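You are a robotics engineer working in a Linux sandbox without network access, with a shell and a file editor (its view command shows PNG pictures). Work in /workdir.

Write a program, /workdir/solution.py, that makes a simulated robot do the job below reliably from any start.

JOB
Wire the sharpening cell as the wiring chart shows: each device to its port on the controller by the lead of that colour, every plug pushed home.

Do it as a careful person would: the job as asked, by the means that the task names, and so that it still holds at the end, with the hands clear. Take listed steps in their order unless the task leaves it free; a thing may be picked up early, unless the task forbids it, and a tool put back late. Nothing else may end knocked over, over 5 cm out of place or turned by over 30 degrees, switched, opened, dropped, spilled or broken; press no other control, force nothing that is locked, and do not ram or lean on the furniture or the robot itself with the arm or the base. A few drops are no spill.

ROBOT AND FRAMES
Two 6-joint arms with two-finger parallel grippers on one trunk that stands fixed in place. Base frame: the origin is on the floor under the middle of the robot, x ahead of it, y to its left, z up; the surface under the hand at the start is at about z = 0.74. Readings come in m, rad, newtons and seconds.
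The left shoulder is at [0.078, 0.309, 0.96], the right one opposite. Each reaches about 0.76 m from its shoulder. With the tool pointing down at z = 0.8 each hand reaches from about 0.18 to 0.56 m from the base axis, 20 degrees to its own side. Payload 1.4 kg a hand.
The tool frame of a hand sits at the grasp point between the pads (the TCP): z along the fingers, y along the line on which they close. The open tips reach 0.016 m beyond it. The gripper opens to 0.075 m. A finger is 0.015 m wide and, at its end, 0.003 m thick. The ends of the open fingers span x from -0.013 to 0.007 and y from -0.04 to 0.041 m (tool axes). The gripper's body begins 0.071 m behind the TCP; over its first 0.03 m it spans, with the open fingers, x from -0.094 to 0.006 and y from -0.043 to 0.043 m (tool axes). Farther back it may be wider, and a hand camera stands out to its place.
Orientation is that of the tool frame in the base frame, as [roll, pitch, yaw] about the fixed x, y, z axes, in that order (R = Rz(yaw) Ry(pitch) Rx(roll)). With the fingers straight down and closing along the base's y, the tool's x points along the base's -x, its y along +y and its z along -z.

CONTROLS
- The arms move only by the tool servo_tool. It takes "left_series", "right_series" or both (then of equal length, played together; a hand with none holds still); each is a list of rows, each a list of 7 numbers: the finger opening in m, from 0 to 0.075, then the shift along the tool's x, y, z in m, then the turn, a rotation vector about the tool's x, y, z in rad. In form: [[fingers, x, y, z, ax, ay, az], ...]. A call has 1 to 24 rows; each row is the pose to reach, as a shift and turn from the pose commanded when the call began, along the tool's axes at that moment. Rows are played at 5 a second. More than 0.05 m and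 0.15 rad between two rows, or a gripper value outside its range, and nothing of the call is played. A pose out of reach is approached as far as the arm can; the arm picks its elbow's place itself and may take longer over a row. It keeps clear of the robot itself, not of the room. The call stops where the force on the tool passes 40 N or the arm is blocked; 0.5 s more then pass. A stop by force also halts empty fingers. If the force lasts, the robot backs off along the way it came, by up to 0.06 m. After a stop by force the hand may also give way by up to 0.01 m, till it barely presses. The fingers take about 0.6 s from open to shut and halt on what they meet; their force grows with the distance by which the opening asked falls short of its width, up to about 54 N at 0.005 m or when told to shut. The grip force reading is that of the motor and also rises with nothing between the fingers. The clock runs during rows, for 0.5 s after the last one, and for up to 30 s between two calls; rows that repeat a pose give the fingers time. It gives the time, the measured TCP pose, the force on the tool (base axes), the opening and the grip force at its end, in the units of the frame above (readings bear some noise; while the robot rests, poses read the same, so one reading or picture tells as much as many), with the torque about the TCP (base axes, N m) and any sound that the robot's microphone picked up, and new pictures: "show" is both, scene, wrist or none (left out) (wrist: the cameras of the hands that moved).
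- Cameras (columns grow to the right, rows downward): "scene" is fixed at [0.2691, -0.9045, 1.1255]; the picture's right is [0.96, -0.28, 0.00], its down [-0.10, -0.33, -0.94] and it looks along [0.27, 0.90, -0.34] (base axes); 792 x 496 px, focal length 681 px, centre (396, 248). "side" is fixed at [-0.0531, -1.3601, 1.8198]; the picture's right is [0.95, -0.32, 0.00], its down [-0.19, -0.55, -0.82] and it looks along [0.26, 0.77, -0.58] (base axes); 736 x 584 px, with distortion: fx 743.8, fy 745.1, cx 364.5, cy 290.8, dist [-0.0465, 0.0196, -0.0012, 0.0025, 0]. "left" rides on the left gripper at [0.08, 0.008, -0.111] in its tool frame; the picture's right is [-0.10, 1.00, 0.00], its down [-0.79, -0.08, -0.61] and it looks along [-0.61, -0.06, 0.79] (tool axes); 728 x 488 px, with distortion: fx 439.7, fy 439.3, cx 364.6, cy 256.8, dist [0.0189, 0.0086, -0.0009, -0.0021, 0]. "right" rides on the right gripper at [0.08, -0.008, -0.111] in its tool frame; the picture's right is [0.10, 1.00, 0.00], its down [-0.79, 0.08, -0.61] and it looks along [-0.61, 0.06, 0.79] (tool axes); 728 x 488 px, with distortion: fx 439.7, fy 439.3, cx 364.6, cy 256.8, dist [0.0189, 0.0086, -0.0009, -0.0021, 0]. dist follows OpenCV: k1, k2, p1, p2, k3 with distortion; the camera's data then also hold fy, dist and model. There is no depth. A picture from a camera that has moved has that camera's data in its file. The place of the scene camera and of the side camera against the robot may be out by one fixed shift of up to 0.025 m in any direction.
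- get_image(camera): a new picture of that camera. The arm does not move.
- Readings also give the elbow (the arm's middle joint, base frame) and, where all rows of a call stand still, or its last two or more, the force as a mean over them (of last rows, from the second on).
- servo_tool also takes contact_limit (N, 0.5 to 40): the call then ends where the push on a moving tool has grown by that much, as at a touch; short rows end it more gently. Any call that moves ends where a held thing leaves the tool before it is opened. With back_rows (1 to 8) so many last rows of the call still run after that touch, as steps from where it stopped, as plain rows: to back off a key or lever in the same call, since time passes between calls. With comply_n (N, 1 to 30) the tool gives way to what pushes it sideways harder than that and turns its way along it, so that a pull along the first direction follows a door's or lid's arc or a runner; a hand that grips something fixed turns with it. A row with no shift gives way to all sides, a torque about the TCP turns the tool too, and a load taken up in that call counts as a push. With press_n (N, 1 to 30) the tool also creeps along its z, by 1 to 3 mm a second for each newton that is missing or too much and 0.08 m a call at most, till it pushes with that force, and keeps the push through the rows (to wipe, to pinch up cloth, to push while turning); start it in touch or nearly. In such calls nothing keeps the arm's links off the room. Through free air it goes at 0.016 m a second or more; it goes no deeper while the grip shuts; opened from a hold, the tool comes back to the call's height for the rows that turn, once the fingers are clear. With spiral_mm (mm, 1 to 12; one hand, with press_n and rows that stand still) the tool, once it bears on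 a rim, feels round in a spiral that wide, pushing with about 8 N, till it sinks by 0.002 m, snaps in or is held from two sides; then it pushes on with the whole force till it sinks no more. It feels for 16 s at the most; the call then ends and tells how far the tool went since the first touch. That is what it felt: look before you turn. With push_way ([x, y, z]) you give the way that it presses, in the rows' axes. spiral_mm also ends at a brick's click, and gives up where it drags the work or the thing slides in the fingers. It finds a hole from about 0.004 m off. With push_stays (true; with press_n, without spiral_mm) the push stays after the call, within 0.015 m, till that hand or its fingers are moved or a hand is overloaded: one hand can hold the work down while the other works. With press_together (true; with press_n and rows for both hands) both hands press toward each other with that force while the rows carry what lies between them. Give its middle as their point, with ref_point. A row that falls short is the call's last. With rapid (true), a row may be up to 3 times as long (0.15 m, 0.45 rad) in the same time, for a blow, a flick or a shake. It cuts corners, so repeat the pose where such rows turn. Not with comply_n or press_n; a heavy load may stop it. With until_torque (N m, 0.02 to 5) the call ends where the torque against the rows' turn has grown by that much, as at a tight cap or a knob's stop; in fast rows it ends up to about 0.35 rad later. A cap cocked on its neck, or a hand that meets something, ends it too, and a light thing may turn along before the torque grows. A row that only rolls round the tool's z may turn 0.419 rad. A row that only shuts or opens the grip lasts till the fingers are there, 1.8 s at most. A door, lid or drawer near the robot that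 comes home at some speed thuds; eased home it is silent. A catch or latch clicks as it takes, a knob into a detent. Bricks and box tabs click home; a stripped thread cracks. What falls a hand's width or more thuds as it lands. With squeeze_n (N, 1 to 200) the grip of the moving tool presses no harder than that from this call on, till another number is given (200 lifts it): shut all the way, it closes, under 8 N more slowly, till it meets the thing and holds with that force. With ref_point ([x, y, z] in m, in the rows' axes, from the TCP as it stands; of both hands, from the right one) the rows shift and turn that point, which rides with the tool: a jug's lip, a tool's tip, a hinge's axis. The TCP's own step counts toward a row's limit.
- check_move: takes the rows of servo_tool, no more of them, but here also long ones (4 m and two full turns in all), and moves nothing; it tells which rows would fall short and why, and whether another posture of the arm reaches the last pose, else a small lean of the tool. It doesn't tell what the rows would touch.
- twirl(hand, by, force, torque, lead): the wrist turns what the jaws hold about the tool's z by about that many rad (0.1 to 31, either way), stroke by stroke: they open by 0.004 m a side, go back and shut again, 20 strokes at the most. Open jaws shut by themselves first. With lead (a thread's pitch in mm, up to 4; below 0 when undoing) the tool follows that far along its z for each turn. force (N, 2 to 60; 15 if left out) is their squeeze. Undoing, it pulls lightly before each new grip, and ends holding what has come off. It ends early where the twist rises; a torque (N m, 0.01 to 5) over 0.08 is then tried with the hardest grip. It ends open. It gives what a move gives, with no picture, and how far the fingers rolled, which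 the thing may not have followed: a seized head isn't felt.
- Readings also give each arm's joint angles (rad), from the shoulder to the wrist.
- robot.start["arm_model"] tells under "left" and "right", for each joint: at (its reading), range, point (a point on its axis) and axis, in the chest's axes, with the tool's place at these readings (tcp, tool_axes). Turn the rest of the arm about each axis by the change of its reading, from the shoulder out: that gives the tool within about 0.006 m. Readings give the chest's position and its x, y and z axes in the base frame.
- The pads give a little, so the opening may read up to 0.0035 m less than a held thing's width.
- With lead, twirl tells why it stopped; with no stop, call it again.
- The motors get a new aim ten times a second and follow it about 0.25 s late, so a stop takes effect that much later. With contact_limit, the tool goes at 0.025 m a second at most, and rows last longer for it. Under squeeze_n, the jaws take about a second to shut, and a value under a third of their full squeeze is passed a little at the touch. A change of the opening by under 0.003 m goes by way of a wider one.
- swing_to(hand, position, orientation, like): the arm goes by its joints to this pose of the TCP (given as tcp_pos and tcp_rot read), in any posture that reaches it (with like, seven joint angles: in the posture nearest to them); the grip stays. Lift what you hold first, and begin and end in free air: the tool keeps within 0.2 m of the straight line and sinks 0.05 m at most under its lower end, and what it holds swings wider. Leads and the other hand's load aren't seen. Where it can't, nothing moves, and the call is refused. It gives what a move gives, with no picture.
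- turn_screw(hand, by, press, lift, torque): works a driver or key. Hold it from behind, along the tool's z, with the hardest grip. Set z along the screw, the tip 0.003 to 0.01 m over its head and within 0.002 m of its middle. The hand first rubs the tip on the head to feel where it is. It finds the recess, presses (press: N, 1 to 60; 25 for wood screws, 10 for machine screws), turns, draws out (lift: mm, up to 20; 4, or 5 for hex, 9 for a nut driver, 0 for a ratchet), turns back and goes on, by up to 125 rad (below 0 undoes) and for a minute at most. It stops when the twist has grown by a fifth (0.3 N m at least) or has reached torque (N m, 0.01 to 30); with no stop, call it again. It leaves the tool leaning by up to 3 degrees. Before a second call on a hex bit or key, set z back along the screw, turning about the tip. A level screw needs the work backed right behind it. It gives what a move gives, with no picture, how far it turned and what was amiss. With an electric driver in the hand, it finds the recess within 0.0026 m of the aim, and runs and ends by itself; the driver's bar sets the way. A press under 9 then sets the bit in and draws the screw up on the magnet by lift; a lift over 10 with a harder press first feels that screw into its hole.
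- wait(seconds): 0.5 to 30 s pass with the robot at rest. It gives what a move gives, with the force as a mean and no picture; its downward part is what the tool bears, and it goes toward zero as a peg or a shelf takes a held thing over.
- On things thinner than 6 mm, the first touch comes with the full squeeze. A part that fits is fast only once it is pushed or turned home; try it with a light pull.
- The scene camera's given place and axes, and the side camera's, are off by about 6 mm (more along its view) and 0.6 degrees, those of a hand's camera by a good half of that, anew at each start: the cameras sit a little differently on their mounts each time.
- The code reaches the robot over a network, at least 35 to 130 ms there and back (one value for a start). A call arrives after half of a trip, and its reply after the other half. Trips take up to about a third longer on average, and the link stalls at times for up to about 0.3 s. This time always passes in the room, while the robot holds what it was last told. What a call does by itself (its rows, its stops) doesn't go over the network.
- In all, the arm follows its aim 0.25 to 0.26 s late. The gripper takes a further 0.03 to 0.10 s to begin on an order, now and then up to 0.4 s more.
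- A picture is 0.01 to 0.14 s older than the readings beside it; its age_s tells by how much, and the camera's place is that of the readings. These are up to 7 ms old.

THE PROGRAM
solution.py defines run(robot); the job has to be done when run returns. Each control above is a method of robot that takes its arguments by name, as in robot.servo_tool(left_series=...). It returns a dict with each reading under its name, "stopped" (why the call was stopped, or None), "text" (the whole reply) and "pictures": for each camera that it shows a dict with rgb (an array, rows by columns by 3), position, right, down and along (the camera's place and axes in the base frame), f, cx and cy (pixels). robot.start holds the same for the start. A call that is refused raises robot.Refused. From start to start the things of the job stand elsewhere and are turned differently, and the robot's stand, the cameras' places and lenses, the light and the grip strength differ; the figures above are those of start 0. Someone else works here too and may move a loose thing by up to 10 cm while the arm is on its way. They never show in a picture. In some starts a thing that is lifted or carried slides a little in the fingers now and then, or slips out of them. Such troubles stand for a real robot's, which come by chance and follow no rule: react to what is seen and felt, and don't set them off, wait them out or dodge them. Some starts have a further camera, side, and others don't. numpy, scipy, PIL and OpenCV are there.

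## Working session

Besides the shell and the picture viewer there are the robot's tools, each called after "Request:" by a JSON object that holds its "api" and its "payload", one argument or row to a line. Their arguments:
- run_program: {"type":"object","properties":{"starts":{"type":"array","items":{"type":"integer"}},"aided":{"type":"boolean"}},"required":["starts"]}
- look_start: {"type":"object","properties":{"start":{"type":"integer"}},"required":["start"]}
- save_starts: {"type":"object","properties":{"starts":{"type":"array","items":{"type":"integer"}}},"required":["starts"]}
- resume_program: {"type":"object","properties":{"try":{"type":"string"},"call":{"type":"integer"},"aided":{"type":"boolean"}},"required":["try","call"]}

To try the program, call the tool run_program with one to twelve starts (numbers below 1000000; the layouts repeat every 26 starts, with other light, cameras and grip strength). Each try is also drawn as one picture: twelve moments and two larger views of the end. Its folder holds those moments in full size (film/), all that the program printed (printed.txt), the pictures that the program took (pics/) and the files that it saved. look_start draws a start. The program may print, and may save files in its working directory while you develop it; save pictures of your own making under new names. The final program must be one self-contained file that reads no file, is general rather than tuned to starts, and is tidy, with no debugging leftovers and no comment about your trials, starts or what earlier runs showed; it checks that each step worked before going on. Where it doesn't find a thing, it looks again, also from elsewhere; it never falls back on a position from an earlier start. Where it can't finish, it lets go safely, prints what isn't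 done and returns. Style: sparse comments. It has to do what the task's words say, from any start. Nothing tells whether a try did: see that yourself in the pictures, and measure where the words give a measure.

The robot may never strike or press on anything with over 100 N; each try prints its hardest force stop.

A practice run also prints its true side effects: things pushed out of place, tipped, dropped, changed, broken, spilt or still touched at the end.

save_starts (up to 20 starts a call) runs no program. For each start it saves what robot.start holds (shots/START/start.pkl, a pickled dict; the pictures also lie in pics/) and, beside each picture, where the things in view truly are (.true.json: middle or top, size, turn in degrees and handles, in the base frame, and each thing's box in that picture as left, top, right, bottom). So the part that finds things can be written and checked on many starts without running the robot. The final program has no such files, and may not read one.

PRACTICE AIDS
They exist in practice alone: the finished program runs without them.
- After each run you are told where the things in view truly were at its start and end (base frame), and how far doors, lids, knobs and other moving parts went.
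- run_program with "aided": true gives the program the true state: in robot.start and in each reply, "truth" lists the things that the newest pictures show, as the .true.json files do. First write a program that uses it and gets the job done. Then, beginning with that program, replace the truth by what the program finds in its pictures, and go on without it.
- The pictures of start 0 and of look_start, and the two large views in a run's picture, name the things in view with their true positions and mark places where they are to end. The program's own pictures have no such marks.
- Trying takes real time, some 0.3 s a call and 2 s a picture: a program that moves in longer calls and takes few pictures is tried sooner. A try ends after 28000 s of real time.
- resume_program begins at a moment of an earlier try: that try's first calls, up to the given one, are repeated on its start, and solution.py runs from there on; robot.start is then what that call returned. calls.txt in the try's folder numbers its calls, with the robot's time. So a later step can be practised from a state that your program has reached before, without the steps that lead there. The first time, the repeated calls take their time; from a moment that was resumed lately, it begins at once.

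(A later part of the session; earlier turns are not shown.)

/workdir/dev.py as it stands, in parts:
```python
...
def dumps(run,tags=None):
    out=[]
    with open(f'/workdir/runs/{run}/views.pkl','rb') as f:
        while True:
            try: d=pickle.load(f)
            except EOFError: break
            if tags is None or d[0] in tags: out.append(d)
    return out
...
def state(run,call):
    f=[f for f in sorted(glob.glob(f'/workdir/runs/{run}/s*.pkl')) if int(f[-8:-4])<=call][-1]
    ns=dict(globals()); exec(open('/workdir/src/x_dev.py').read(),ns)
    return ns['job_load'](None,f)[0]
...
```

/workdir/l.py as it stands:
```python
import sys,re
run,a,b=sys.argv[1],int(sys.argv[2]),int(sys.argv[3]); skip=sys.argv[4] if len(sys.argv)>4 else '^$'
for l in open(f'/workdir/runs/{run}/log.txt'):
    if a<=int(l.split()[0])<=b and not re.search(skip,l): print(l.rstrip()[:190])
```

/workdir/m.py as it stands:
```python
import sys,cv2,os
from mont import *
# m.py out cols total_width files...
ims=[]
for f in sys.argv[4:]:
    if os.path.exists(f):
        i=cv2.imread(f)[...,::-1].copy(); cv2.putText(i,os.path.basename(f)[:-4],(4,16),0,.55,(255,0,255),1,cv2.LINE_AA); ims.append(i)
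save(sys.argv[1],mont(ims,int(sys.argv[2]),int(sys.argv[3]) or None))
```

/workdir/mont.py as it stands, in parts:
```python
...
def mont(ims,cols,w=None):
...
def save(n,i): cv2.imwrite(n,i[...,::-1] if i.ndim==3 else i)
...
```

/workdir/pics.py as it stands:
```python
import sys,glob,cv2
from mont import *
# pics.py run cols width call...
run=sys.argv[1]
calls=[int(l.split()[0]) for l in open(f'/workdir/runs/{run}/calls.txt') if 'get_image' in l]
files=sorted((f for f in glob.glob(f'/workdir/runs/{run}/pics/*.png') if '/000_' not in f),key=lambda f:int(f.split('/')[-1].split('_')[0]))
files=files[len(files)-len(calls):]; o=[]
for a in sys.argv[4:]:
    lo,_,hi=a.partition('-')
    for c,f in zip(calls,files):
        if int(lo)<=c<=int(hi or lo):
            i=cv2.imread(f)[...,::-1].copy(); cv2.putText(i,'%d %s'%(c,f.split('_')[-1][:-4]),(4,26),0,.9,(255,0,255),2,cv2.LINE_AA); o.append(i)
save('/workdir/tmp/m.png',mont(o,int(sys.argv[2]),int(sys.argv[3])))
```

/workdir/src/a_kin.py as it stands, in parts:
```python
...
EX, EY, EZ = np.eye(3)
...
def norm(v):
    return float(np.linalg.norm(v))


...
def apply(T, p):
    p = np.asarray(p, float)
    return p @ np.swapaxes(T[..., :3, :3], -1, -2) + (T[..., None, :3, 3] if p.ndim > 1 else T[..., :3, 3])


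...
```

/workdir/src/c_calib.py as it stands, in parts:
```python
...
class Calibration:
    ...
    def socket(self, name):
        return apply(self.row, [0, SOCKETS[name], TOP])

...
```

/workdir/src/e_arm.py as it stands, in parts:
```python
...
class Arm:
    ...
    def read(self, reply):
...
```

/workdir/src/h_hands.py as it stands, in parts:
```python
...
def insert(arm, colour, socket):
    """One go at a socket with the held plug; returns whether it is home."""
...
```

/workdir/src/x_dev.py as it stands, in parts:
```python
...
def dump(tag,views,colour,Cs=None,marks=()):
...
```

View /workdir/tmp/m.png

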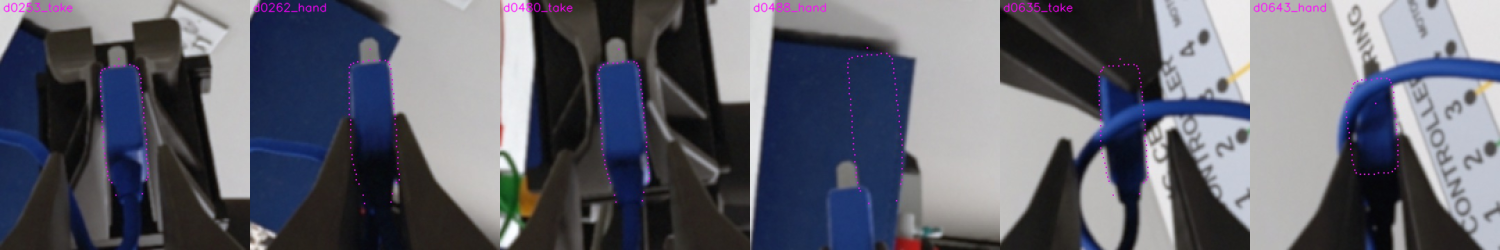

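```bash
cd /workdir && for x in "16 955 1140" "8 300 320" "13 915 932" "15 455 540"; do set -- $x; echo "== $1"; python3 l.py 030_start$1 $2 $3 'fit |option|lower|again|take |find|in hand' | cut -c1-150; done; R=runs/030_start; python3 m.py tmp/m.png 3 1500 ${R}16/d09[67]*_hover.jpg ${R}16/d10[0-3]*_hover.jpg ${R}8/d03[01]*_hover.jpg ${R}13/d09[12]*_hover.jpg ${R}15/d04[5-7]*_hover.jpg ${R}15/d05[23]*_hover.jpg
```

```text
== 16
 963 plan red relay 13.88 (0.488 -0.111 0.748) (-0.187 0.977 0.099) left front
 965 aim 6.70 [phi 130.0 psi 165 s 11.5 off 0.3 y 0.0] skew -4.154e-16 tilt -4.33 q2 0.95
 968 aim 6.82 [phi 125.0 psi 165 s 11.5 off 2.6 y 0.2] skew -1.508e-15 tilt -4.42 q2 0.97
 975 low (-0.751 0.226 -0.087) 0.93 0 TRUE (0.5 1.1 -0.8) tilt 90 yaw -170.0
 986 touch (0.8 -2.9 7.6)
 986 SETBACK red the fingers do not get down to the red plug
 999 shift red (0.488 -0.111 0.748) 356 326 3.54
1007 tow right (0.490 -0.106 0.755) (-1.1 0.9 13.8) gap 0.0001
1007 tow to (0.299 -0.050 0.761) 3.14
1018 plan red relay 13.50 (0.488 -0.111 0.748) (-0.192 0.981 0.000) left front
1020 aim 6.32 [phi 120.0 psi 165 s 11.5 off 1.6 y -0.1] skew 7.558e-16 tilt 2.71 q2 0.99
1023 aim 6.74 [phi 120.0 psi -105 s 11.5 off 2.4 y -0.3] skew 1.296e-15 tilt 6.54 q2 1.10
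1028 low (-0.424 0.212 -0.044) 1.00 0 TRUE (0.6 1.4 -1.1) tilt 90 yaw -170.0
1039 touch (5.9 -9.0 4.2)
1039 SETBACK red the fingers do not get down to the red plug
1052 shift red (0.488 -0.111 0.748) 388 384 4.19
1060 tow right (0.496 -0.121 0.755) (2.6 2.5 1.8) gap 0.0119
1060 tow to (0.305 -0.065 0.761) 3.14
1069 plan red relay 8.71 (0.332 -0.139 0.754) (-0.834 -0.058 -0.548) left front
1070 aim 1.70 [phi -75.0 psi 0 s 11.5 off 0.0 y 0.0] skew -1.992e-16 tilt 0 q2 1.31
1074 aim 1.68 [phi -75.0 psi 0 s 11.5 off 0.0 y 0.0] skew 7.588e-17 tilt 0 q2 1.30
1079 low (-0.128 -0.330 0.289) 1.00 0 TRUE (2.0 0.2 0.6) tilt 57 yaw -85.0
1085 touch (0.6 -5.9 1.9)
1085 SETBACK red the fingers do not get down to the red plug
1098 shift red (0.332 -0.139 0.754) 741 259 2.38
1108 tow right (0.344 -0.135 0.755) (4.1 2.3 4.9) gap 0.0118
1108 tow to (0.505 -0.098 0.761) 2.27
1117 plan red relay 12.07 (0.495 -0.094 0.747) (-0.682 0.732 0.000) right rear
1117 aim 4.79 [phi 105.0 psi 180 s -7.5 off 1.6 y 0.0] skew 8.712e-16 tilt -7.017e-15 q2 1.15
1120 aim 5.06 [phi 105.0 psi -165 s -7.5 off 0.8 y 0.0] skew 1.693e-15 tilt -1.44 q2 1.10
1123 low (0.892 0.496 0.022) 1.00 0 TRUE (1.7 -3.1 -2.4) tilt 95 yaw -135.0
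1132 touch (-0.511 0.329 -0.382)
1133 shut right [phi 104.6 psi -165 s -6.9 off 0.4 y 0.2] 0.0121 None
1135 meet right 1.23 (0.436 -0.168 0.933) (-0.793 0.591 0.146) [phi -120.0 psi -90 s 11.5 off -0.0 y 0.0] q2 1.45 1.88
== 8
 303 plan blue camera 12.81 (0.538 0.069 0.745) (0.211 -0.977 0.000) right front
 305 aim 5.48 [phi 135.0 psi 180 s 11.0 off 3.5 y 2.5] skew -13.00 tilt -9.699e-15 q2 0.82
 308 aim 5.84 [phi 135.0 psi 180 s 11.0 off 3.3 y 4.8] skew -26.00 tilt -1.188e-14 q2 1.08
 314 low (-4.4 3.8 0.1) 0.86 0.14 TRUE (-13.1 -4.2 0.1) tilt 90 yaw 11.0
 320 touch (6.5 4.4 8.2)
 320 SETBACK blue the fingers do not get down to the blue plug
== 13
 921 low (-0.5 1.6 0.2) 1.00 0 TRUE (-2.8 1.7 0.6) tilt 65 yaw 39.0
 932 touch (2.8 2.6 5.1)
 932 SETBACK red the fingers do not get down to the red plug
== 15
 466 at (-0.366 0.402 -0.922) giver moved 0.68
 467 shut left [phi 34.9 psi 89 s -4.5 off -0.2 y 0.4] 0.0122 None
 473 insert green lamp left 1.57 q2 0.97
 476 hole True 2 (-0.3 -1.6)
 476 SETBACK green the left arm cannot reach a pose
 476 lay down (0.491 -0.017 0.782) 1.85
 483    ! servo_tool None {'heard': 'thud'}
 506 plan green lamp 17.51 (0.424 0.263 0.777) (-0.890 0.456 0.000) left rear
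 506 aim 5.46 [phi 65.0 psi 180 s -7.5 off 1.5 y -1.7] skew -13.00 tilt -9.699e-15 q2 1.06
 508    ! servo_tool stopped in row 5 (left hand): the force on the tool passed its limit at 40 N (the readings are from after the stop); the commande
 508 SETBACK green the left arm was stopped on its way
 515 plan green lamp 19.35 (0.425 0.261 0.777) (-0.891 0.454 0.000) left rear
 515 aim 7.31 [phi 70.0 psi 180 s -7.5 off 1.5 y 0.0] skew -1.079e-15 tilt -7.017e-15 q2 1.11
 518 aim 9.03 [phi 70.0 psi 180 s -7.5 off 1.4 y 1.7] skew 13.00 tilt -3.975e-15 q2 1.05
 527 low (-2.4 0.5 -0.1) 0.69 0.01493 TRUE (-4.3 -2.3 -0.6) tilt 90 yaw -116.0
 539 touch (3.4 -5.4 72.8)
 539 SETBACK green the fingers do not get down to the green plug
```

View /workdir/tmp/m.png

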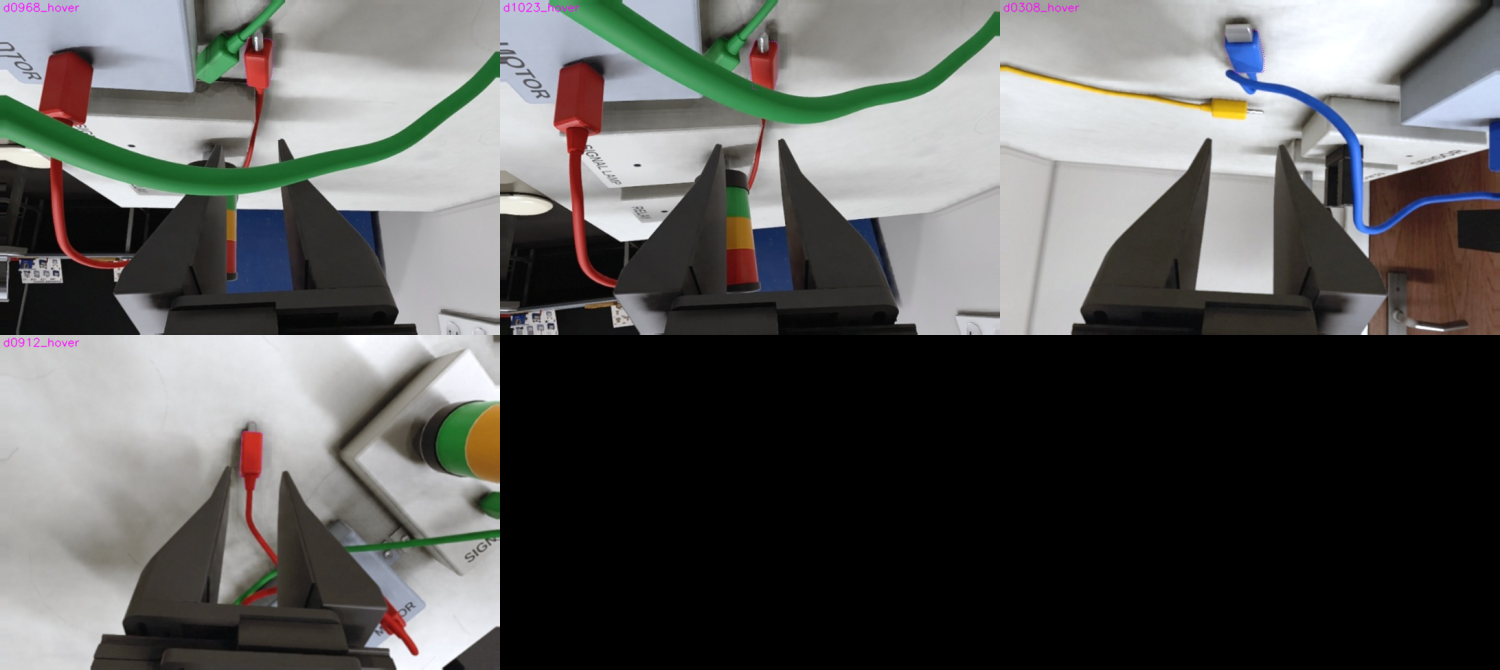

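```bash
cd /workdir && python3 l.py 030_start16 160 305 'fit |option|again|take |find|in hand' | cut -c1-260; echo; python3 l.py 030_start13 690 726 'fit |option|again|take |find|in hand' | cut -c1-260; grep -n "TRUE" runs/030_start16/log.txt | grep -E "stands" | cut -c1-150
```

```text
 166 at (0.279 0.115 0.197) giver moved 0.35
 167 shut left [phi 40.4 psi -90 s -5.8 off -0.0 y 0.1] 0.0123 None
 172 insert green lamp left 1.67 q2 1.31
 175 hole True 2 (-0.2 1.5)
 188 lower -9.6,27.8,0.4 -9.3,28.2,-0.2 -9.6,28.0,-0.1 -9.3,28.0,-0.4 -9.5,27.7,-0.3 -9.1,27.8,-0.4 -8.9,27.6,-0.6 -9.2,27.3,-0.3 -8.9,27.2,-0.5 TRUE (-0.432 -0.825 -0.138) tilt 7 yaw -126.0
 189 hole True 2 (-2.7 -3.6)
 206 lower 1.4,20.5,1.1 1.4,19.6,0.8 1.8,19.6,0.7 1.5,19.4,0.6 2.1,19.7,0.3 2.1,19.5,0.5 1.6,19.0,0.7 2.1,19.1,0.4 2.2,19.0,0.3 2.3,18.8,0.4 2.5,18.7,0.4 2.1,18.3,0.6 TRUE (-1.0 -1.1 0.5) ti
 212 push 4:-0.0 8:-1.7 11:-2.8 14:-4.3 relaxed 0.68 False TRUE (0.177 -0.109 0.638) tilt 4 yaw -125.0
 228 lower 3.3,19.0,1.3 3.6,18.8,0.7 3.2,18.4,0.8 3.7,18.7,0.4 3.7,18.6,0.5 3.8,18.5,0.5 3.9,18.4,0.3 3.6,18.0,0.8 4.0,18.3,0.5 4.0,18.1,0.4 4.3,18.2,0.4 TRUE (0.125 -0.886 0.350) tilt 5 yaw
 234 push 4:-0.3 8:-1.8 11:-2.8 14:-4.2 relaxed 0.70 False TRUE (0.205 0.239 0.659) tilt 4 yaw -126.0
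 248 lower 2.0,22.9,1.0 1.5,22.1,0.3 1.8,22.4,-0.2 1.9,22.3,-0.2 2.4,22.2,-0.2 2.5,22.0,-0.1 1.8,21.7,0.2 2.3,21.8,0.0 2.6,21.7,0.0 TRUE (0.103 -0.227 -0.022) tilt 6 yaw -128.0
 254 push 4:-0.2 8:-1.6 11:-2.8 14:-4.3 relaxed 0.76 False TRUE (0.649 -0.059 0.707) tilt 5 yaw -126.0
 255 insert green lamp left 2.49 q2 1.31
 258 hole False 2 (-2.1 2.1)
 264 lower -10.9,58.2,-10.5 -11.2,58.1,-11.6 TRUE (0.7 -1.4 0.4) tilt 14 yaw -156.0
 265 hole False 1 (-8.8 3.5)
 281 lower -12.1,65.0,-3.1 -12.1,64.8,-3.7 -11.8,64.8,-3.8 -11.7,64.8,-3.8 -11.7,64.7,-3.8 -11.5,64.7,-4.0 -11.4,64.7,-4.0 -11.4,64.6,-3.9 -11.2,64.7,-3.9 -11.0,64.9,-3.9 TRUE (-0.1 -2.2 0.1
 288    ! servo_tool stopped in row 3 (left hand): the arm was blocked; the commanded pose is now the measured one {}
 290 push 4:-4.7 8:-5.4 11:-6.2 14:-7.3 17:-8.3 20:-11.0 24:-3.4 relaxed -3.18 False TRUE (2.3 0.4 0.7) tilt 16 yaw -153.0
 294    ! servo_tool stopped in row 2 (left hand): the arm was blocked (hand on something outside); the commanded pose is now the measured one {}
 295 lower -18.5,81.4,-21.4 -18.9,76.3,-21.2 TRUE (0.6 -2.5 0.4) tilt 19 yaw -157.0
 304 push 4:-21.6 8:-22.3 11:-23.3 14:-24.0 17:-24.9 20:-25.8 24:-32.3 relaxed -19.70 False TRUE (-0.5 -1.9 1.8) tilt 20 yaw -157.0
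 304 DONE green lamp

 692 hole True 1 (-1.7 0.5)
 705 lower -3.3,-0.4,2.8 -2.6,-0.3,1.3 -2.7,-0.2,1.0 -2.6,-0.2,0.9 -2.4,-0.0,0.7 -2.2,0.0,0.8 -2.2,0.0,0.8 -2.1,-0.1,0.8 -2.0,-0.1,0.8 TRUE (-2.0 1.4 0.8) tilt 2 yaw 0.0
 706 hole True 1 (1.3 0.2)
 717 lower -0.1,-0.5,4.0 2.6,0.5,4.8 1.4,0.2,2.2 0.9,0.2,1.9 0.8,0.1,1.9 0.4,0.6,-0.0 0.3,0.5,-0.0 0.3,0.4,-0.1 0.3,0.3,-0.1 TRUE (-2.6 1.8 1.6) tilt 2 yaw 0.0
 720    ! servo_tool None {'heard': 'snap'}
 723 push 4:-2.2 8:-4.9 11:-9.2 relaxed -8.55 True TRUE (-2.3 2.0 1.2) tilt 2 yaw 0.0
 723 DONE blue camera
 724    ! servo_tool stopped in row 1 (left hand): the force on the tool passed its limit at 40 N (the readings are from after the stop); the commanded pose is now the measured one {}
448:1419 stands camera (0.718 0.037 0.136) tilt 2.29 0.87 0 TRUE (1.7 -0.8 -0.9) tilt 1 yaw 179.0
449:1419 stands sensor (0.157 0.385 0.059) tilt 3.25 0.69 0 TRUE (1.1 -1.4 -0.4) tilt 0 yaw 81.0
450:1421 stands CAM (1.3 2.5 0.3) tilt 2.68 0.75 0 TRUE (2.6 0.9 -0.7) tilt 1 yaw -179.0
451:1421 stands 2 (3.0 2.0 0.5) tilt 6.59 0.85 0 TRUE (4.0 0.3 -2.0) tilt 1 yaw -70.0
452:1421 stands 3 (1.1 2.0 0.1) tilt 1.66 0.74 0 TRUE (2.3 0.3 -0.4) tilt 0 yaw -37.0
453:1421 stands MOTOR (2.3 -0.3 0.3) tilt 7.59 0.92 0 TRUE (3.6 -1.0 -0.7) tilt 4 yaw -155.0
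454:1424 stands lamp (-4.8 11.1 -0.1) tilt 1.68 0 0.80 TRUE (-60.0 -61.1 35.4) tilt 90 yaw 113.0
455:1424 stands relay (3.1 -0.0 0.4) tilt 4.75 0.82 0.09722 TRUE (4.9 -1.2 0.4) tilt 2 yaw -159.0
456:1426 stands lamp (3.4 5.9 -0.0) tilt 1.48 0 0.74 TRUE (-51.5 -66.8 35.5) tilt 90 yaw 113.0
457:1429 stands lamp (11.0 -4.8 -0.1) tilt 13.16 0.01471 0.75 TRUE (-44.5 -77.1 35.4) tilt 90 yaw 113.0
```

```bash
cd /workdir && python3 - <<'E'
import glob,re
for f in sorted(glob.glob('/workdir/runs/030_start*/log.txt')):
    L=open(f).read().split('\n'); o=[]
    for i,l in enumerate(L):
        w=l.split()
        if len(w)>1 and w[1]=='insert': o.append('| %s %s %s q%s'%(w[0],w[3],w[4][0],w[7]))
        if len(w)>1 and w[1]=='push':
            m=re.search(r'(\d+):\S+ relaxed (\S+) (\w+)',l)
            o.append(('%sN' % m.group(1) if m else '?')+('S' if 'True' in l.split('TRUE')[0] else '')+'(%.0f)'%float(l.split('relaxed')[1].split()[0]))
    print(f.split('/')[-2][9:],' '.join(o))
E
```

```text
10 | 76 3 r q1.27 14N(-0) 14N(-0) 14N(-0) | 146 3 r q1.74 11NS(-12) | 223 sensor l q2.17 11NS(-13) | 290 2 r q1.27 11NS(-13) | 363 lamp l q1.15 11NS(-14) | 465 CAM l q1.92 14N(-1) 11NS(-9) | 597 camera l q1.88 11NS(-9) | 678 MOTOR l q1.16 11NS(-9) | 863 relay r q2.43 8NS(-8)
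11 | 75 3 l q1.20 14N(-0) 11NS(-14) | 178 sensor l q2.19 11NS(-13) | 250 2 l q1.83 11NS(-13) | 324 lamp l q1.20 11NS(-14) | 394 CAM r q1.34 11NS(-8) | 510 camera l q2.20 14N(0) 11NS(-9) | 601 MOTOR l q1.32 11NS(-8) | 696 relay r q1.91 14NS(-8)
12 | 66 2 l q1.33 11NS(-13) | 155 lamp r q2.22 24N(-8) 24N(-8) 24N(-8) | 225 lamp r q2.05 11NS(-13) | 295 3 l q1.16 24N(-3) 24N(-3) 11NS(-16) | 476 sensor l q1.96 11NS(-13) | 877 CAM l q1.75 8NS(-8) | 1158 camera l q2.13 11NS(-8) | 1390 MOTOR r q2.03 11NS(-9) | 1484 relay r q1.89 11NS(-8)
13 | 67 3 r q1.31 14NS(-13) | 139 sensor l q2.12 11NS(-13) | 214 2 r q1.13 11NS(-13) | 296 lamp r q2.19 11NS(-12) | 390 CAM r q0.86 8NS(-8) | 689 camera l q2.27 11NS(-9) | 779 MOTOR l q1.21 11NS(-9) | 1109 relay r q2.46 8NS(-8)
14 | 69 3 l q1.14 17NS(-13) | 142 sensor r q1.38 11NS(-12) | 213 2 l q1.25 11NS(-13) | 316 lamp r q2.35 11NS(-13) | 606 MOTOR l q0.98 11NS(-9) | 698 relay r q2.29 8NS(-8)
15 | 251 3 l q1.26 11NS(-14) | 326 sensor r q1.23 11NS(-13) | 387 2 l q1.76 11NS(-13) | 473 lamp l q0.97 | 619 lamp l q1.14 11NS(-13) | 689 MOTOR l q1.23 11NS(-8) | 808 relay r q2.51 ?S(-1)
16 | 68 2 r q1.17 11NS(-12) | 172 lamp l q1.31 14N(1) 14N(1) 14N(1) | 255 lamp l q1.31 24N(-3) 24N(-20) | 365 3 r q1.19 11NS(-14) | 450 sensor l q2.29 14N(0) 8NS(-13) | 555 CAM r q1.19 14N(0) 11NS(-9) | 726 camera l q1.96 8NS(-9) | 867 MOTOR l q1.22 14N(-0) 14N(-0) 8NS(-9) | 1202 relay r q2.03 14N(1) 14N(1) 14N(1) | 1287 relay r q1.99 14N(0) 14N(0) 14N(0) | 1373 relay r q1.96 11NS(-9)
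17 | 145 CAM r q1.61 11NS(-8) | 233 camera l q1.99 11NS(-9) | 311 MOTOR l q1.03 11NS(-9) | 418 relay r q2.37 8NS(-8) | 496 2 l q1.41 11NS(-13) | 595 lamp r q2.38 14NS(-13) | 678 3 r q1.60 11NS(-13)
18 | 67 2 l q1.23 8NS(-14) | 183 lamp r q2.30 11NS(-13) | 274 3 r q1.79 11NS(-12) | 379 sensor r q1.22 | 484 sensor r q1.11 14NS(-13) | 629 CAM l q1.71 14N(-0) 11NS(-9) | 1255 camera l q2.25 11NS(-11) | 1441 MOTOR l q0.99 14N(0) 14N(1) 14N(0) | 1535 MOTOR l q1.45 14N(-0) 14N(-0) 14N(1) | 1633 MOTOR l q1.22 14N(-1) 14N(-0) 14N(-0)
2 | 71 3 r q1.29 11NS(-13) | 139 sensor l q2.18 11NS(-13) | 210 2 l q1.43 11NS(-14) | 315 lamp r q2.18 11NS(-14) | 410 CAM r q0.99 11NS(-7) | 510 camera l q1.92 11NS(-9) | 582 MOTOR l q1.44 11NS(-9) | 921 relay r q2.40 11NS(-8)
8 | 70 CAM r q1.21 11NS(-8) | 390 camera l q2.27 11NS(-8) | 466 3 l q1.22 11NS(-14) | 548 sensor r q1.11 14N(1) 11NS(-13) | 703 2 l q1.74 14N(0) 14N(1) 24N(-7) | 775 2 l q1.49 14N(1) 14N(0) 24N(-7) | 858 2 l q1.34 14N(0) 14N(0) 14N(0) | 993 2 l q1.19 8NS(-13) | 1113 lamp r q2.42 11NS(-13) | 1214 MOTOR l q1.30 8NS(-8) | 1362 relay r q2.31 11NS(-8)
9 | 65 2 l q1.28 11NS(-13) | 145 lamp r q2.24 24N(-2) 24N(-2) 11NS(-15) | 258 3 r q1.73 11NS(-12) | 338 sensor r q1.14 11NS(-12) | 423 CAM r q1.43 14N(1) 11NS(-7) | 543 camera l q2.00 14N(0) 11NS(-9) | 632 MOTOR l q1.05 11NS(-9) | 722 relay r q2.23 11NS(-8)
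```

```bash
cd /workdir && python3 l.py 030_start12 150 262 'fit |option|again|take |find' | sed -E 's/lower ([^ ]+ )([^ ]+ )*([^ ]+ [^ ]+ TRUE)/lower \1.. \3/' | cut -c1-190; echo;  python3 l.py 030_start9 145 217 'fit |option|again|take |find' | sed -E 's/lower ([^ ]+ )([^ ]+ )*([^ ]+ [^ ]+ TRUE)/lower \1.. \3/' | cut -c1-190; echo; python3 l.py 030_start15 808 845 'fit |option|again|take |find' | cut -c1-230; python3 pics.py 030_start16 3 1500 175 189 258; cp tmp/m.png tmp/a.png; python3 pics.py 030_start12 3 1500 155-175; python3 - <<'E'
import cv2,numpy as np
a=cv2.imread('/workdir/tmp/a.png'); b=cv2.imread('/workdir/tmp/m.png'); w=min(a.shape[1],b.shape[1])
cv2.imwrite('/workdir/tmp/m.png',np.vstack([a[:,:w],b[:,:w]]))
E
```

```text
 155 in hand right [phi 19.5 psi 90 s -8.4 off -0.4 y 0.0] -> [phi 19.4 psi 90 s -9.4 off -0.8 y 0.1] 0.93 0.0118 TRUE (-6.0 0.8 -1.3) tilt 85 yaw 1.0
 155 insert green lamp right 0.98 q2 2.22
 158 in hand right [phi 19.4 psi 90 s -9.4 off -0.8 y 0.1] -> [phi 19.3 psi 90 s -9.3 off -0.7 y 0.3] 0.73 0.0118 TRUE (-9.4 -1.7 -1.7) tilt 1 yaw 90.0
 158 hole True 8 (-0.872 -0.906)
 169 lower 1.5,0.8,8.2 .. 0.8,-0.1,7.1 0.8,-0.1,7.1 TRUE (-9.5 0.8 -2.4) tilt 0 yaw 91.0
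 170 in hand right [phi 19.3 psi 90 s -9.3 off -0.7 y 0.3] -> [phi 19.4 psi 90 s -9.1 off -0.7 y 0.2] 0.77 0.0118 TRUE (-9.6 0.7 -2.3) tilt 0 yaw 91.0
 170 hole True 5 (3.0 -5.4)
 176 lower -0.1,0.1,3.9 .. -0.8,0.1,-3.4 -0.5,0.3,-6.3 TRUE (-8.0 0.7 -0.6) tilt 0 yaw 90.0
 185 push 4:-8.5 8:-9.4 11:-9.9 14:-10.4 17:-11.2 20:-13.2 24:-16.4 relaxed -7.84 False TRUE (-8.8 0.9 -0.1) tilt 1 yaw 90.0
 191 lower -0.4,0.2,3.4 .. -0.4,0.1,-5.8 -0.1,-0.0,-7.7 TRUE (-8.5 0.3 0.0) tilt 0 yaw 90.0
 200 push 4:-8.6 8:-9.5 11:-9.9 14:-10.3 17:-11.3 20:-13.0 24:-16.4 relaxed -8.22 False TRUE (-9.0 0.5 -0.5) tilt 0 yaw 90.0
 215 lower -0.4,0.1,4.2 .. 1.2,-0.2,-0.6 1.2,-0.2,-0.6 TRUE (-8.9 0.4 -0.
 224 push 4:-8.1 8:-9.0 11:-9.8 14:-10.5 17:-11.1 20:-13.3 24:-16.4 relaxed -8.35 False TRUE (-9.0 0.4 -0.7) tilt 1 yaw 90.0
 225 insert green lamp right 3.31 q2 2.05
 228 in hand right [phi 19.4 psi 90 s -9.1 off -0.7 y 0.2] -> [phi 19.3 psi 90 s -9.2 off -0.8 y 0.3] 0.93 0.0118 TRUE (-9.5 2.8 -0.6) tilt 1 yaw 169.0
 228 hole True 1 (1.0 2.2)
 238 lower -0.1,-0.2,5.2 .. 0.1,-0.3,-1.7 0.3,-0.2,-1.8 TRUE (-8.4 1.3 -1.3) tilt 1 yaw 170.0
 239 in hand right [phi 19.3 psi 90 s -9.2 off -0.8 y 0.3] -> [phi 19.3 psi 90 s -9.3 off -0.8 y 0.3] 0.93 0.0118 TRUE (-9.4 1.3 -1.5) tilt 1 yaw 170.0
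 239 hole True 1 (-0.463 0.404)
 254 lower 0.3,-0.2,4.2 0.8,-0.2,4.0 0.7,0.7,2.8 0.4,0.0,2.1 0.4,-0.3,1.2 -1.6,-0.1,-1.1 -0.8,0.1,-2.2 -0.8,0.1,-2.7 -0.9,0.1,-2.7 -0.8,0.0,-2.8 -0.9,-0.1,-3.0 -0.8,-0.1,-3.0 -0.9,0.1,-3.1 -
 257    ! servo_tool None {'heard': 'snap'}
 260 push 4:-6.8 8:-9.9 11:-14.9 relaxed -13.30 True TRUE (-9.3 2.0 -1.8) tilt 1 yaw 170.0
 260 DONE green lamp

 145 in hand right [phi 25.4 psi 90 s -6.4 off 0.9 y 0.0] -> [phi 25.3 psi 90 s -7.2 off 0.5 y 0.2] 0.91 0.0119 TRUE (1.4 2.1 -1.8) tilt 56 yaw 97.0
 145 insert green lamp right 0.0832 q2 2.24
 148 in hand right [phi 25.3 psi 90 s -7.2 off 0.5 y 0.2] -> [phi 25.3 psi 90 s -7.3 off 0.5 y 0.2] 0.92 0.0118 TRUE (-0.1 2.6 -0.9) tilt 2 yaw 100.0
 148 hole True 11 (0.165 0.556)
 153 lower -0.1,0.2,3.1 .. -0.2,0.1,2.9 -0.2,0.1,2.9 TRUE (-3.8 1.8 0.4) tilt 0 yaw 101.0
 154 in hand right [phi 25.3 psi 90 s -7.3 off 0.5 y 0.2] -> [phi 25.3 psi 90 s -7.3 off 0.5 y 0.2] 0.92 0.0118 TRUE (-3.8 1.8 0.4) tilt 0 yaw 101.0
 154 hole True 8 (1.8 -4.2)
 166 lower -0.1,-0.0,3.7 .. -0.9,-0.2,-1.7 -0.7,-0.1,-1.7 TRUE (-2.4 1.5 1.7) tilt 1 yaw 100.0
 175 push 4:-2.1 8:-2.4 11:-2.7 14:-2.9 17:-3.4 20:-6.2 24:-8.6 relaxed -1.83 False TRUE (-2.2 1.6 1.6) tilt 1 yaw 100.0
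 187 lower 0.2,0.0,4.4 .. 0.5,-0.1,-1.6 0.5,-0.1,-1.6 TRUE (-2.1 1.0 1.7) tilt 1 yaw 100.0
 196 push 4:-2.0 8:-2.3 11:-2.7 14:-2.9 17:-3.6 20:-6.3 24:-8.6 relaxed -1.86 False TRUE (-3.2 1.2 1.5) tilt 1 yaw 100.0
 211 lower -0.7,-0.1,4.8 .. 0.4,-0.0,-5.7 0.5,-0.0,-5.9 TRUE (-3.4 0.9 0.5) tilt 1 y
 214    ! servo_tool None {'heard': 'snap'}
 217 push 4:-9.1 8:-11.5 11:-16.1 relaxed -15.41 True TRUE (-2.1 1.0 1.0) tilt 1 yaw 101.0
 217 DONE green lamp

 808 in hand right [phi 33.8 psi -180 s -6.2 off -1.5 y 0.0] -> [phi 33.6 psi 180 s -5.7 off -4.7 y -0.1] 0.94 0.0119 TRUE (-1.3 -4.6 -0.3) tilt 102 yaw -14.0
 808 insert red relay right 0.84 q2 2.51
 811 in hand: slid? 0.54 [phi 33.6 psi -180 s -5.7 off -4.7 y -0.1]
 811 in hand right [phi 33.6 psi 180 s -5.7 off -4.7 y -0.1] -> [phi 33.3 psi -180 s -4.2 off -7.7 y -0.3] 0.55 0.0118 TRUE (-5.3 0.9 4.0) tilt 2 yaw 39.0
 811 hole True 1 (0.308 0.965)
 826 lower -10.6,7.9,1.0 -10.6,7.9,0.4 -10.4,7.9,0.3 -10.4,7.7,0.1 -10.2,8.2,0.1 -10.2,7.9,-0.0 -9.9,8.4,-0.2 -9.9,8.5,-0.4 -9.9,8.6,-0.5 -9.9,8.6,-0.5 -10.7,9.6,-6.2 TRUE (-6.1 0.5 0.8) til
 827 in hand right [phi 33.3 psi -180 s -4.2 off -7.7 y -0.3] -> [phi 33.3 psi -180 s -4.5 off -7.8 y -0.2] 0.67 0.0118 TRUE (-6.2 0.7 0.6) tilt 5 yaw 41.0
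 827 hole False 0 (0.000 0.000)
 834    ! servo_tool None {'heard': 'snap'}
 841 lower -8.2,8.5,0.6 -8.3,8.1,-1.0 -8.1,8.2,-1.2 -8.2,8.1,-1.2 -8.3,8.0,-1.3 -8.2,8.0,-1.3 -8.2,8.0,-1.3 -8.2,8.1,-1.3 -8.3,8.0,-1.4 TRUE (-5.5 -0.3 1.1) tilt 5 yaw 41.0
 844 push relaxed -1.21 True TRUE (-5.7 -0.6 1.4) tilt 5 yaw 41.0
 844 DONE red relay
```

View /workdir/tmp/m.png

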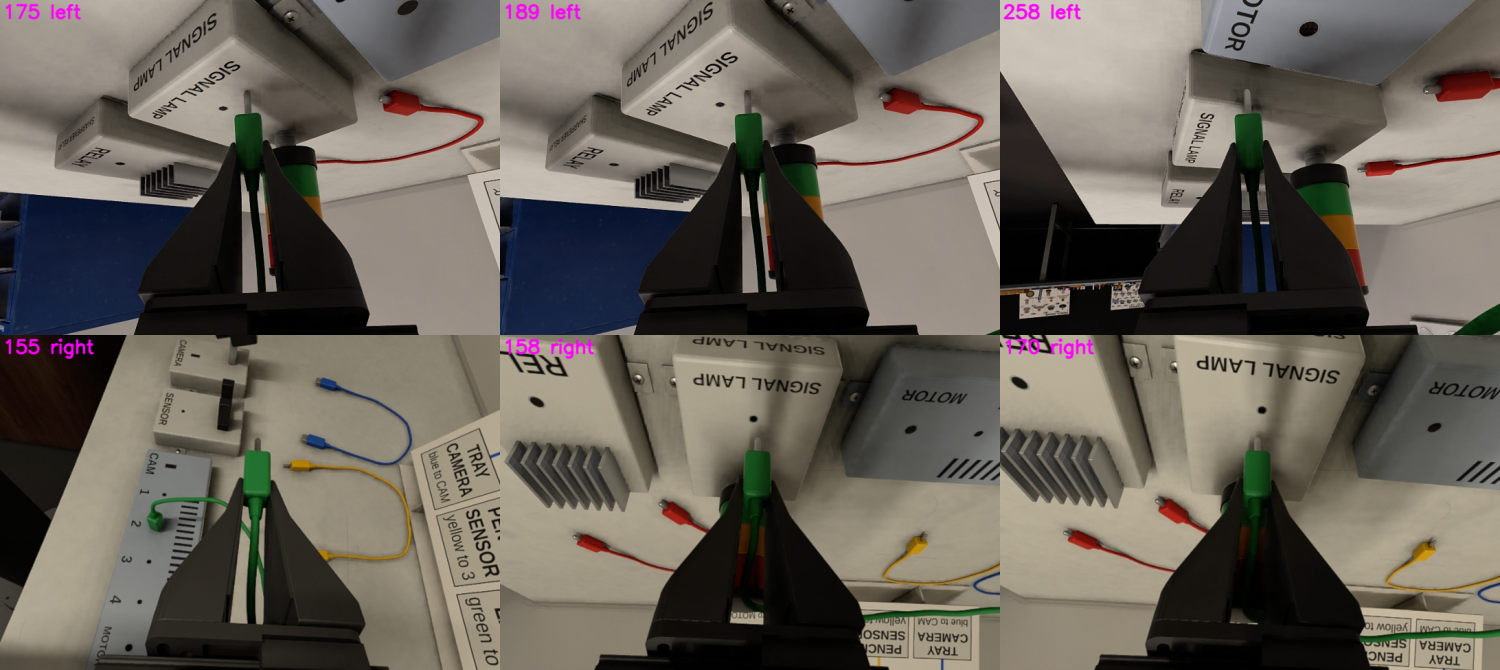

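```bash
cd /workdir && python3 l.py 030_start14 775 830 'fit |option|again|find' | cut -c1-170; python3 pics.py 030_start14 4 1600 795-816;  cp tmp/m.png tmp/a.png; python3 pics.py 030_start15 4 1600 476 504-530; python3 - <<'E'
import cv2,numpy as np
a=cv2.imread('/workdir/tmp/a.png'); b=cv2.imread('/workdir/tmp/m.png'); w=min(a.shape[1],b.shape[1])
cv2.imwrite('/workdir/tmp/m.png',np.vstack([a[:,:w],b[:,:w]]))
E
```

```text
 777 plan blue CAM 5.38 (0.584 0.098 0.745) (-0.808 0.589 0.000) left front
 777 aim 4.57 [phi 115.0 psi 180 s 11.0 off 3.1 y 4.8] skew -26.00 tilt -1.188e-14 q2 1.10
 779 aim 4.55 [phi 115.0 psi 180 s 11.0 off 3.1 y 4.8] skew -26.00 tilt -1.188e-14 q2 1.11
 782 low (0.196 -0.874 -0.230) 0.98 0 TRUE (-11.3 1.8 -0.2) tilt 90 yaw -126.0
 790 touch (-0.655 -0.033 -0.960)
 791 shut left [phi 115.1 psi -180 s 11.5 off 2.3 y 5.3] 0.0159 None
 793 in hand left [phi 115.1 psi -180 s 11.3 off 2.6 y 0.0] -> [phi 117.6 psi -180 s 13.2 off 0.3 y 1.3] 0.91 0.0159 TRUE (-10.9 4.3 0.8) tilt 89 yaw -148.0
 793 meet left 1.87 (0.480 0.122 0.935) (-0.363 0.930 -0.060) [phi 20.0 psi -90 s -5.0 off -0.0 y 0.0] q2 1.43 1.27
 795 in hand left [phi 117.6 psi -180 s 13.2 off 0.3 y 1.3] -> [phi 117.6 psi -180 s 13.2 off 0.4 y 1.2] 0.91 0.0159 TRUE (-6.0 7.4 1.2) tilt 84 yaw -157.0
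 802 take (-1.9 -3.2 -3.4) 4.69 0.67 0 TRUE (-6.2 1.8 -1.9) tilt 84 yaw -157.0
 805 take (-2.0 0.8 -1.5) 1.18 0.77 0 TRUE (-9.1 -4.5 -0.9) tilt 83 yaw -156.0
 811 at (0.8 0.4 1.0) giver moved 0.52
 812 shut right [phi 20.1 psi -90 s -6.2 off -0.4 y 0.4] 0.0114 None
 816 SETBACK blue the blue plug is not between the fingers
 816 lay down (0.537 -0.023 0.781) 3.16
```

View /workdir/tmp/m.png

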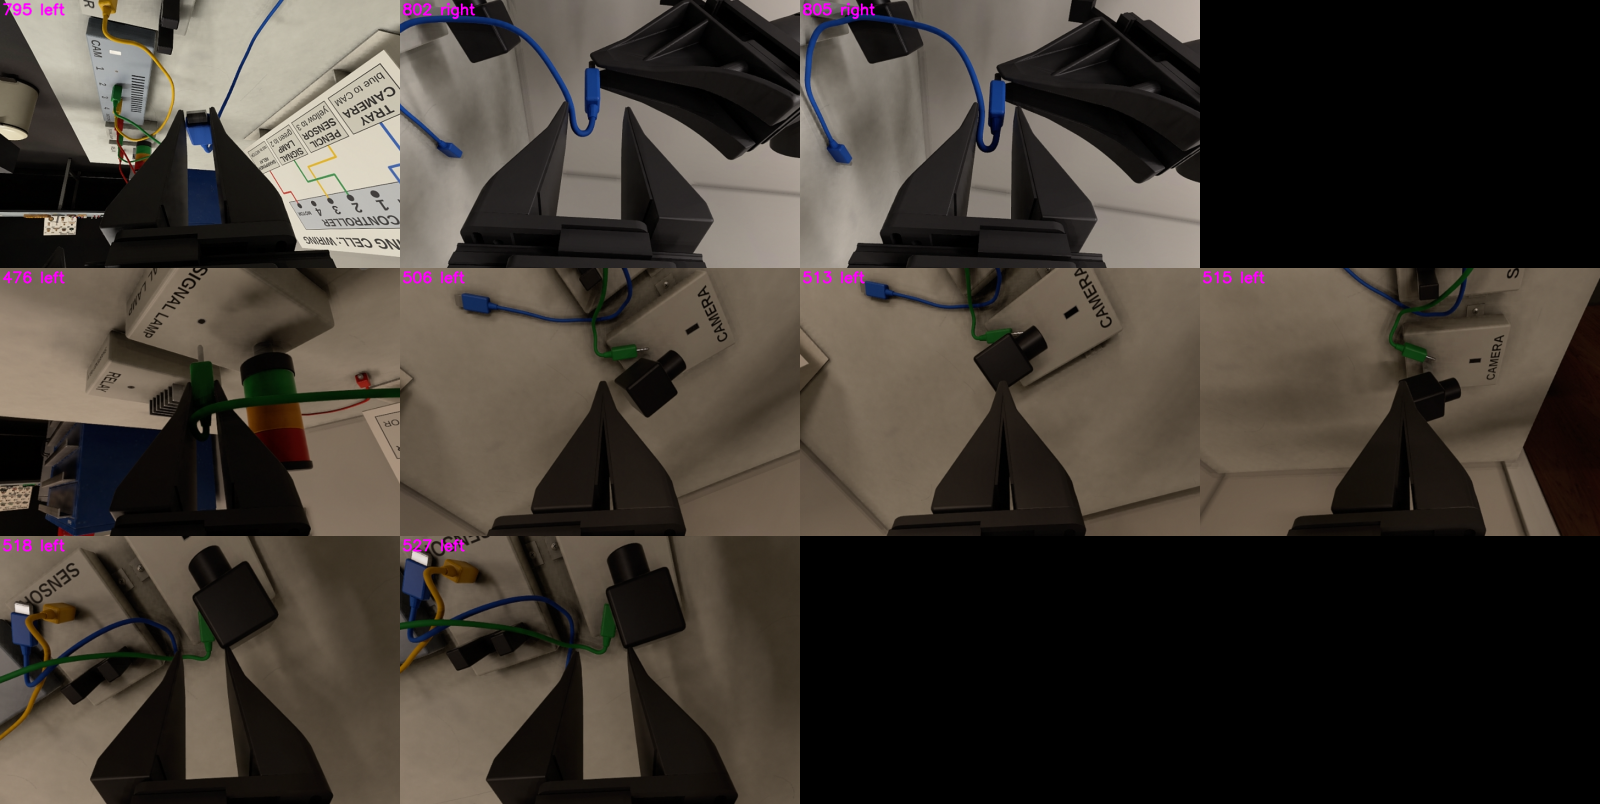

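```bash
cd /workdir && cat > tmp/t23.py <<'E'
import sys,re; sys.path.insert(0,'/workdir')
from dev import *
out=[]
for d in sorted(glob.glob('/workdir/runs/030_start*')):
    run=d.split('/')[-1]; L=open(d+'/log.txt').read().split('\n')
    tk={v[3][0]['call']:v for v in dumps(run,['take'])}
    anchor=None; plugs=[]
    for i,l in enumerate(L):
        w=l.split()
        if len(w)<3: continue
        if w[1]=='find': plugs=[np.array(list(map(float,m.split()))) for m in re.findall(r"'\(([^)]*)\)'",l)]
        if w[1]=='plan':
            me=np.array(list(map(float,re.findall(r"\(([^)]*)\)",l)[0].split()))); j=state(run,int(w[0])); col=w[2]
            ends=[j.cal.socket(n)+.06*EZ for n,s in j.room.plugged.items() if s.colour==col]
            oth=[p for p in plugs if norm(p-me)>.01]
            anchor=(ends+oth+[me])[0]; kind='S' if ends else 'F'
        if w[1]=='meet' and float(re.search(r' s (\S+)',l).group(1))<0:
            t=[m for m in L[i+1:i+8] if ' take ' in m][:2]
            if len(t)<2: continue
            c=int(t[1].split()[0]); v=tk[c][3][0]; P=v['T']@v['fitted']
            b=anchor-apply(P,[0,0,-.025]); span=norm(b); b/=span
            n=b-(b@P[:3,2])*P[:3,2]; nt=n@v['tool'][:3,:3]
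            bad=any('RETAKE' in m for m in L[i+1:i+8])
            out.append((b@P[:3,2],nt[0],nt[1],span,kind,run,c,bad))
out.sort()
pickle.dump(out,open('/workdir/tmp/ho.pkl','wb'))
print(len(out))
ims=[]
for o in out:
    im=cv2.resize(cv2.imread('/workdir/runs/%s/d%04d_take.jpg'%(o[5],o[6]))[...,::-1],(150,150),interpolation=cv2.INTER_AREA).copy()
    cv2.putText(im,'%.1f x%.1f y%.1f'%o[:3],(2,12),0,.45,(255,0,255),1,cv2.LINE_AA); cv2.putText(im,'%s %.2f %s'%(o[4],o[3],'BAD'*o[7]),(2,146),0,.45,(255,255,0),1,cv2.LINE_AA); ims.append(im)
save('/workdir/tmp/m.png',mont(ims,11,None))
E
python3 tmp/t23.py
```

```text
116
```

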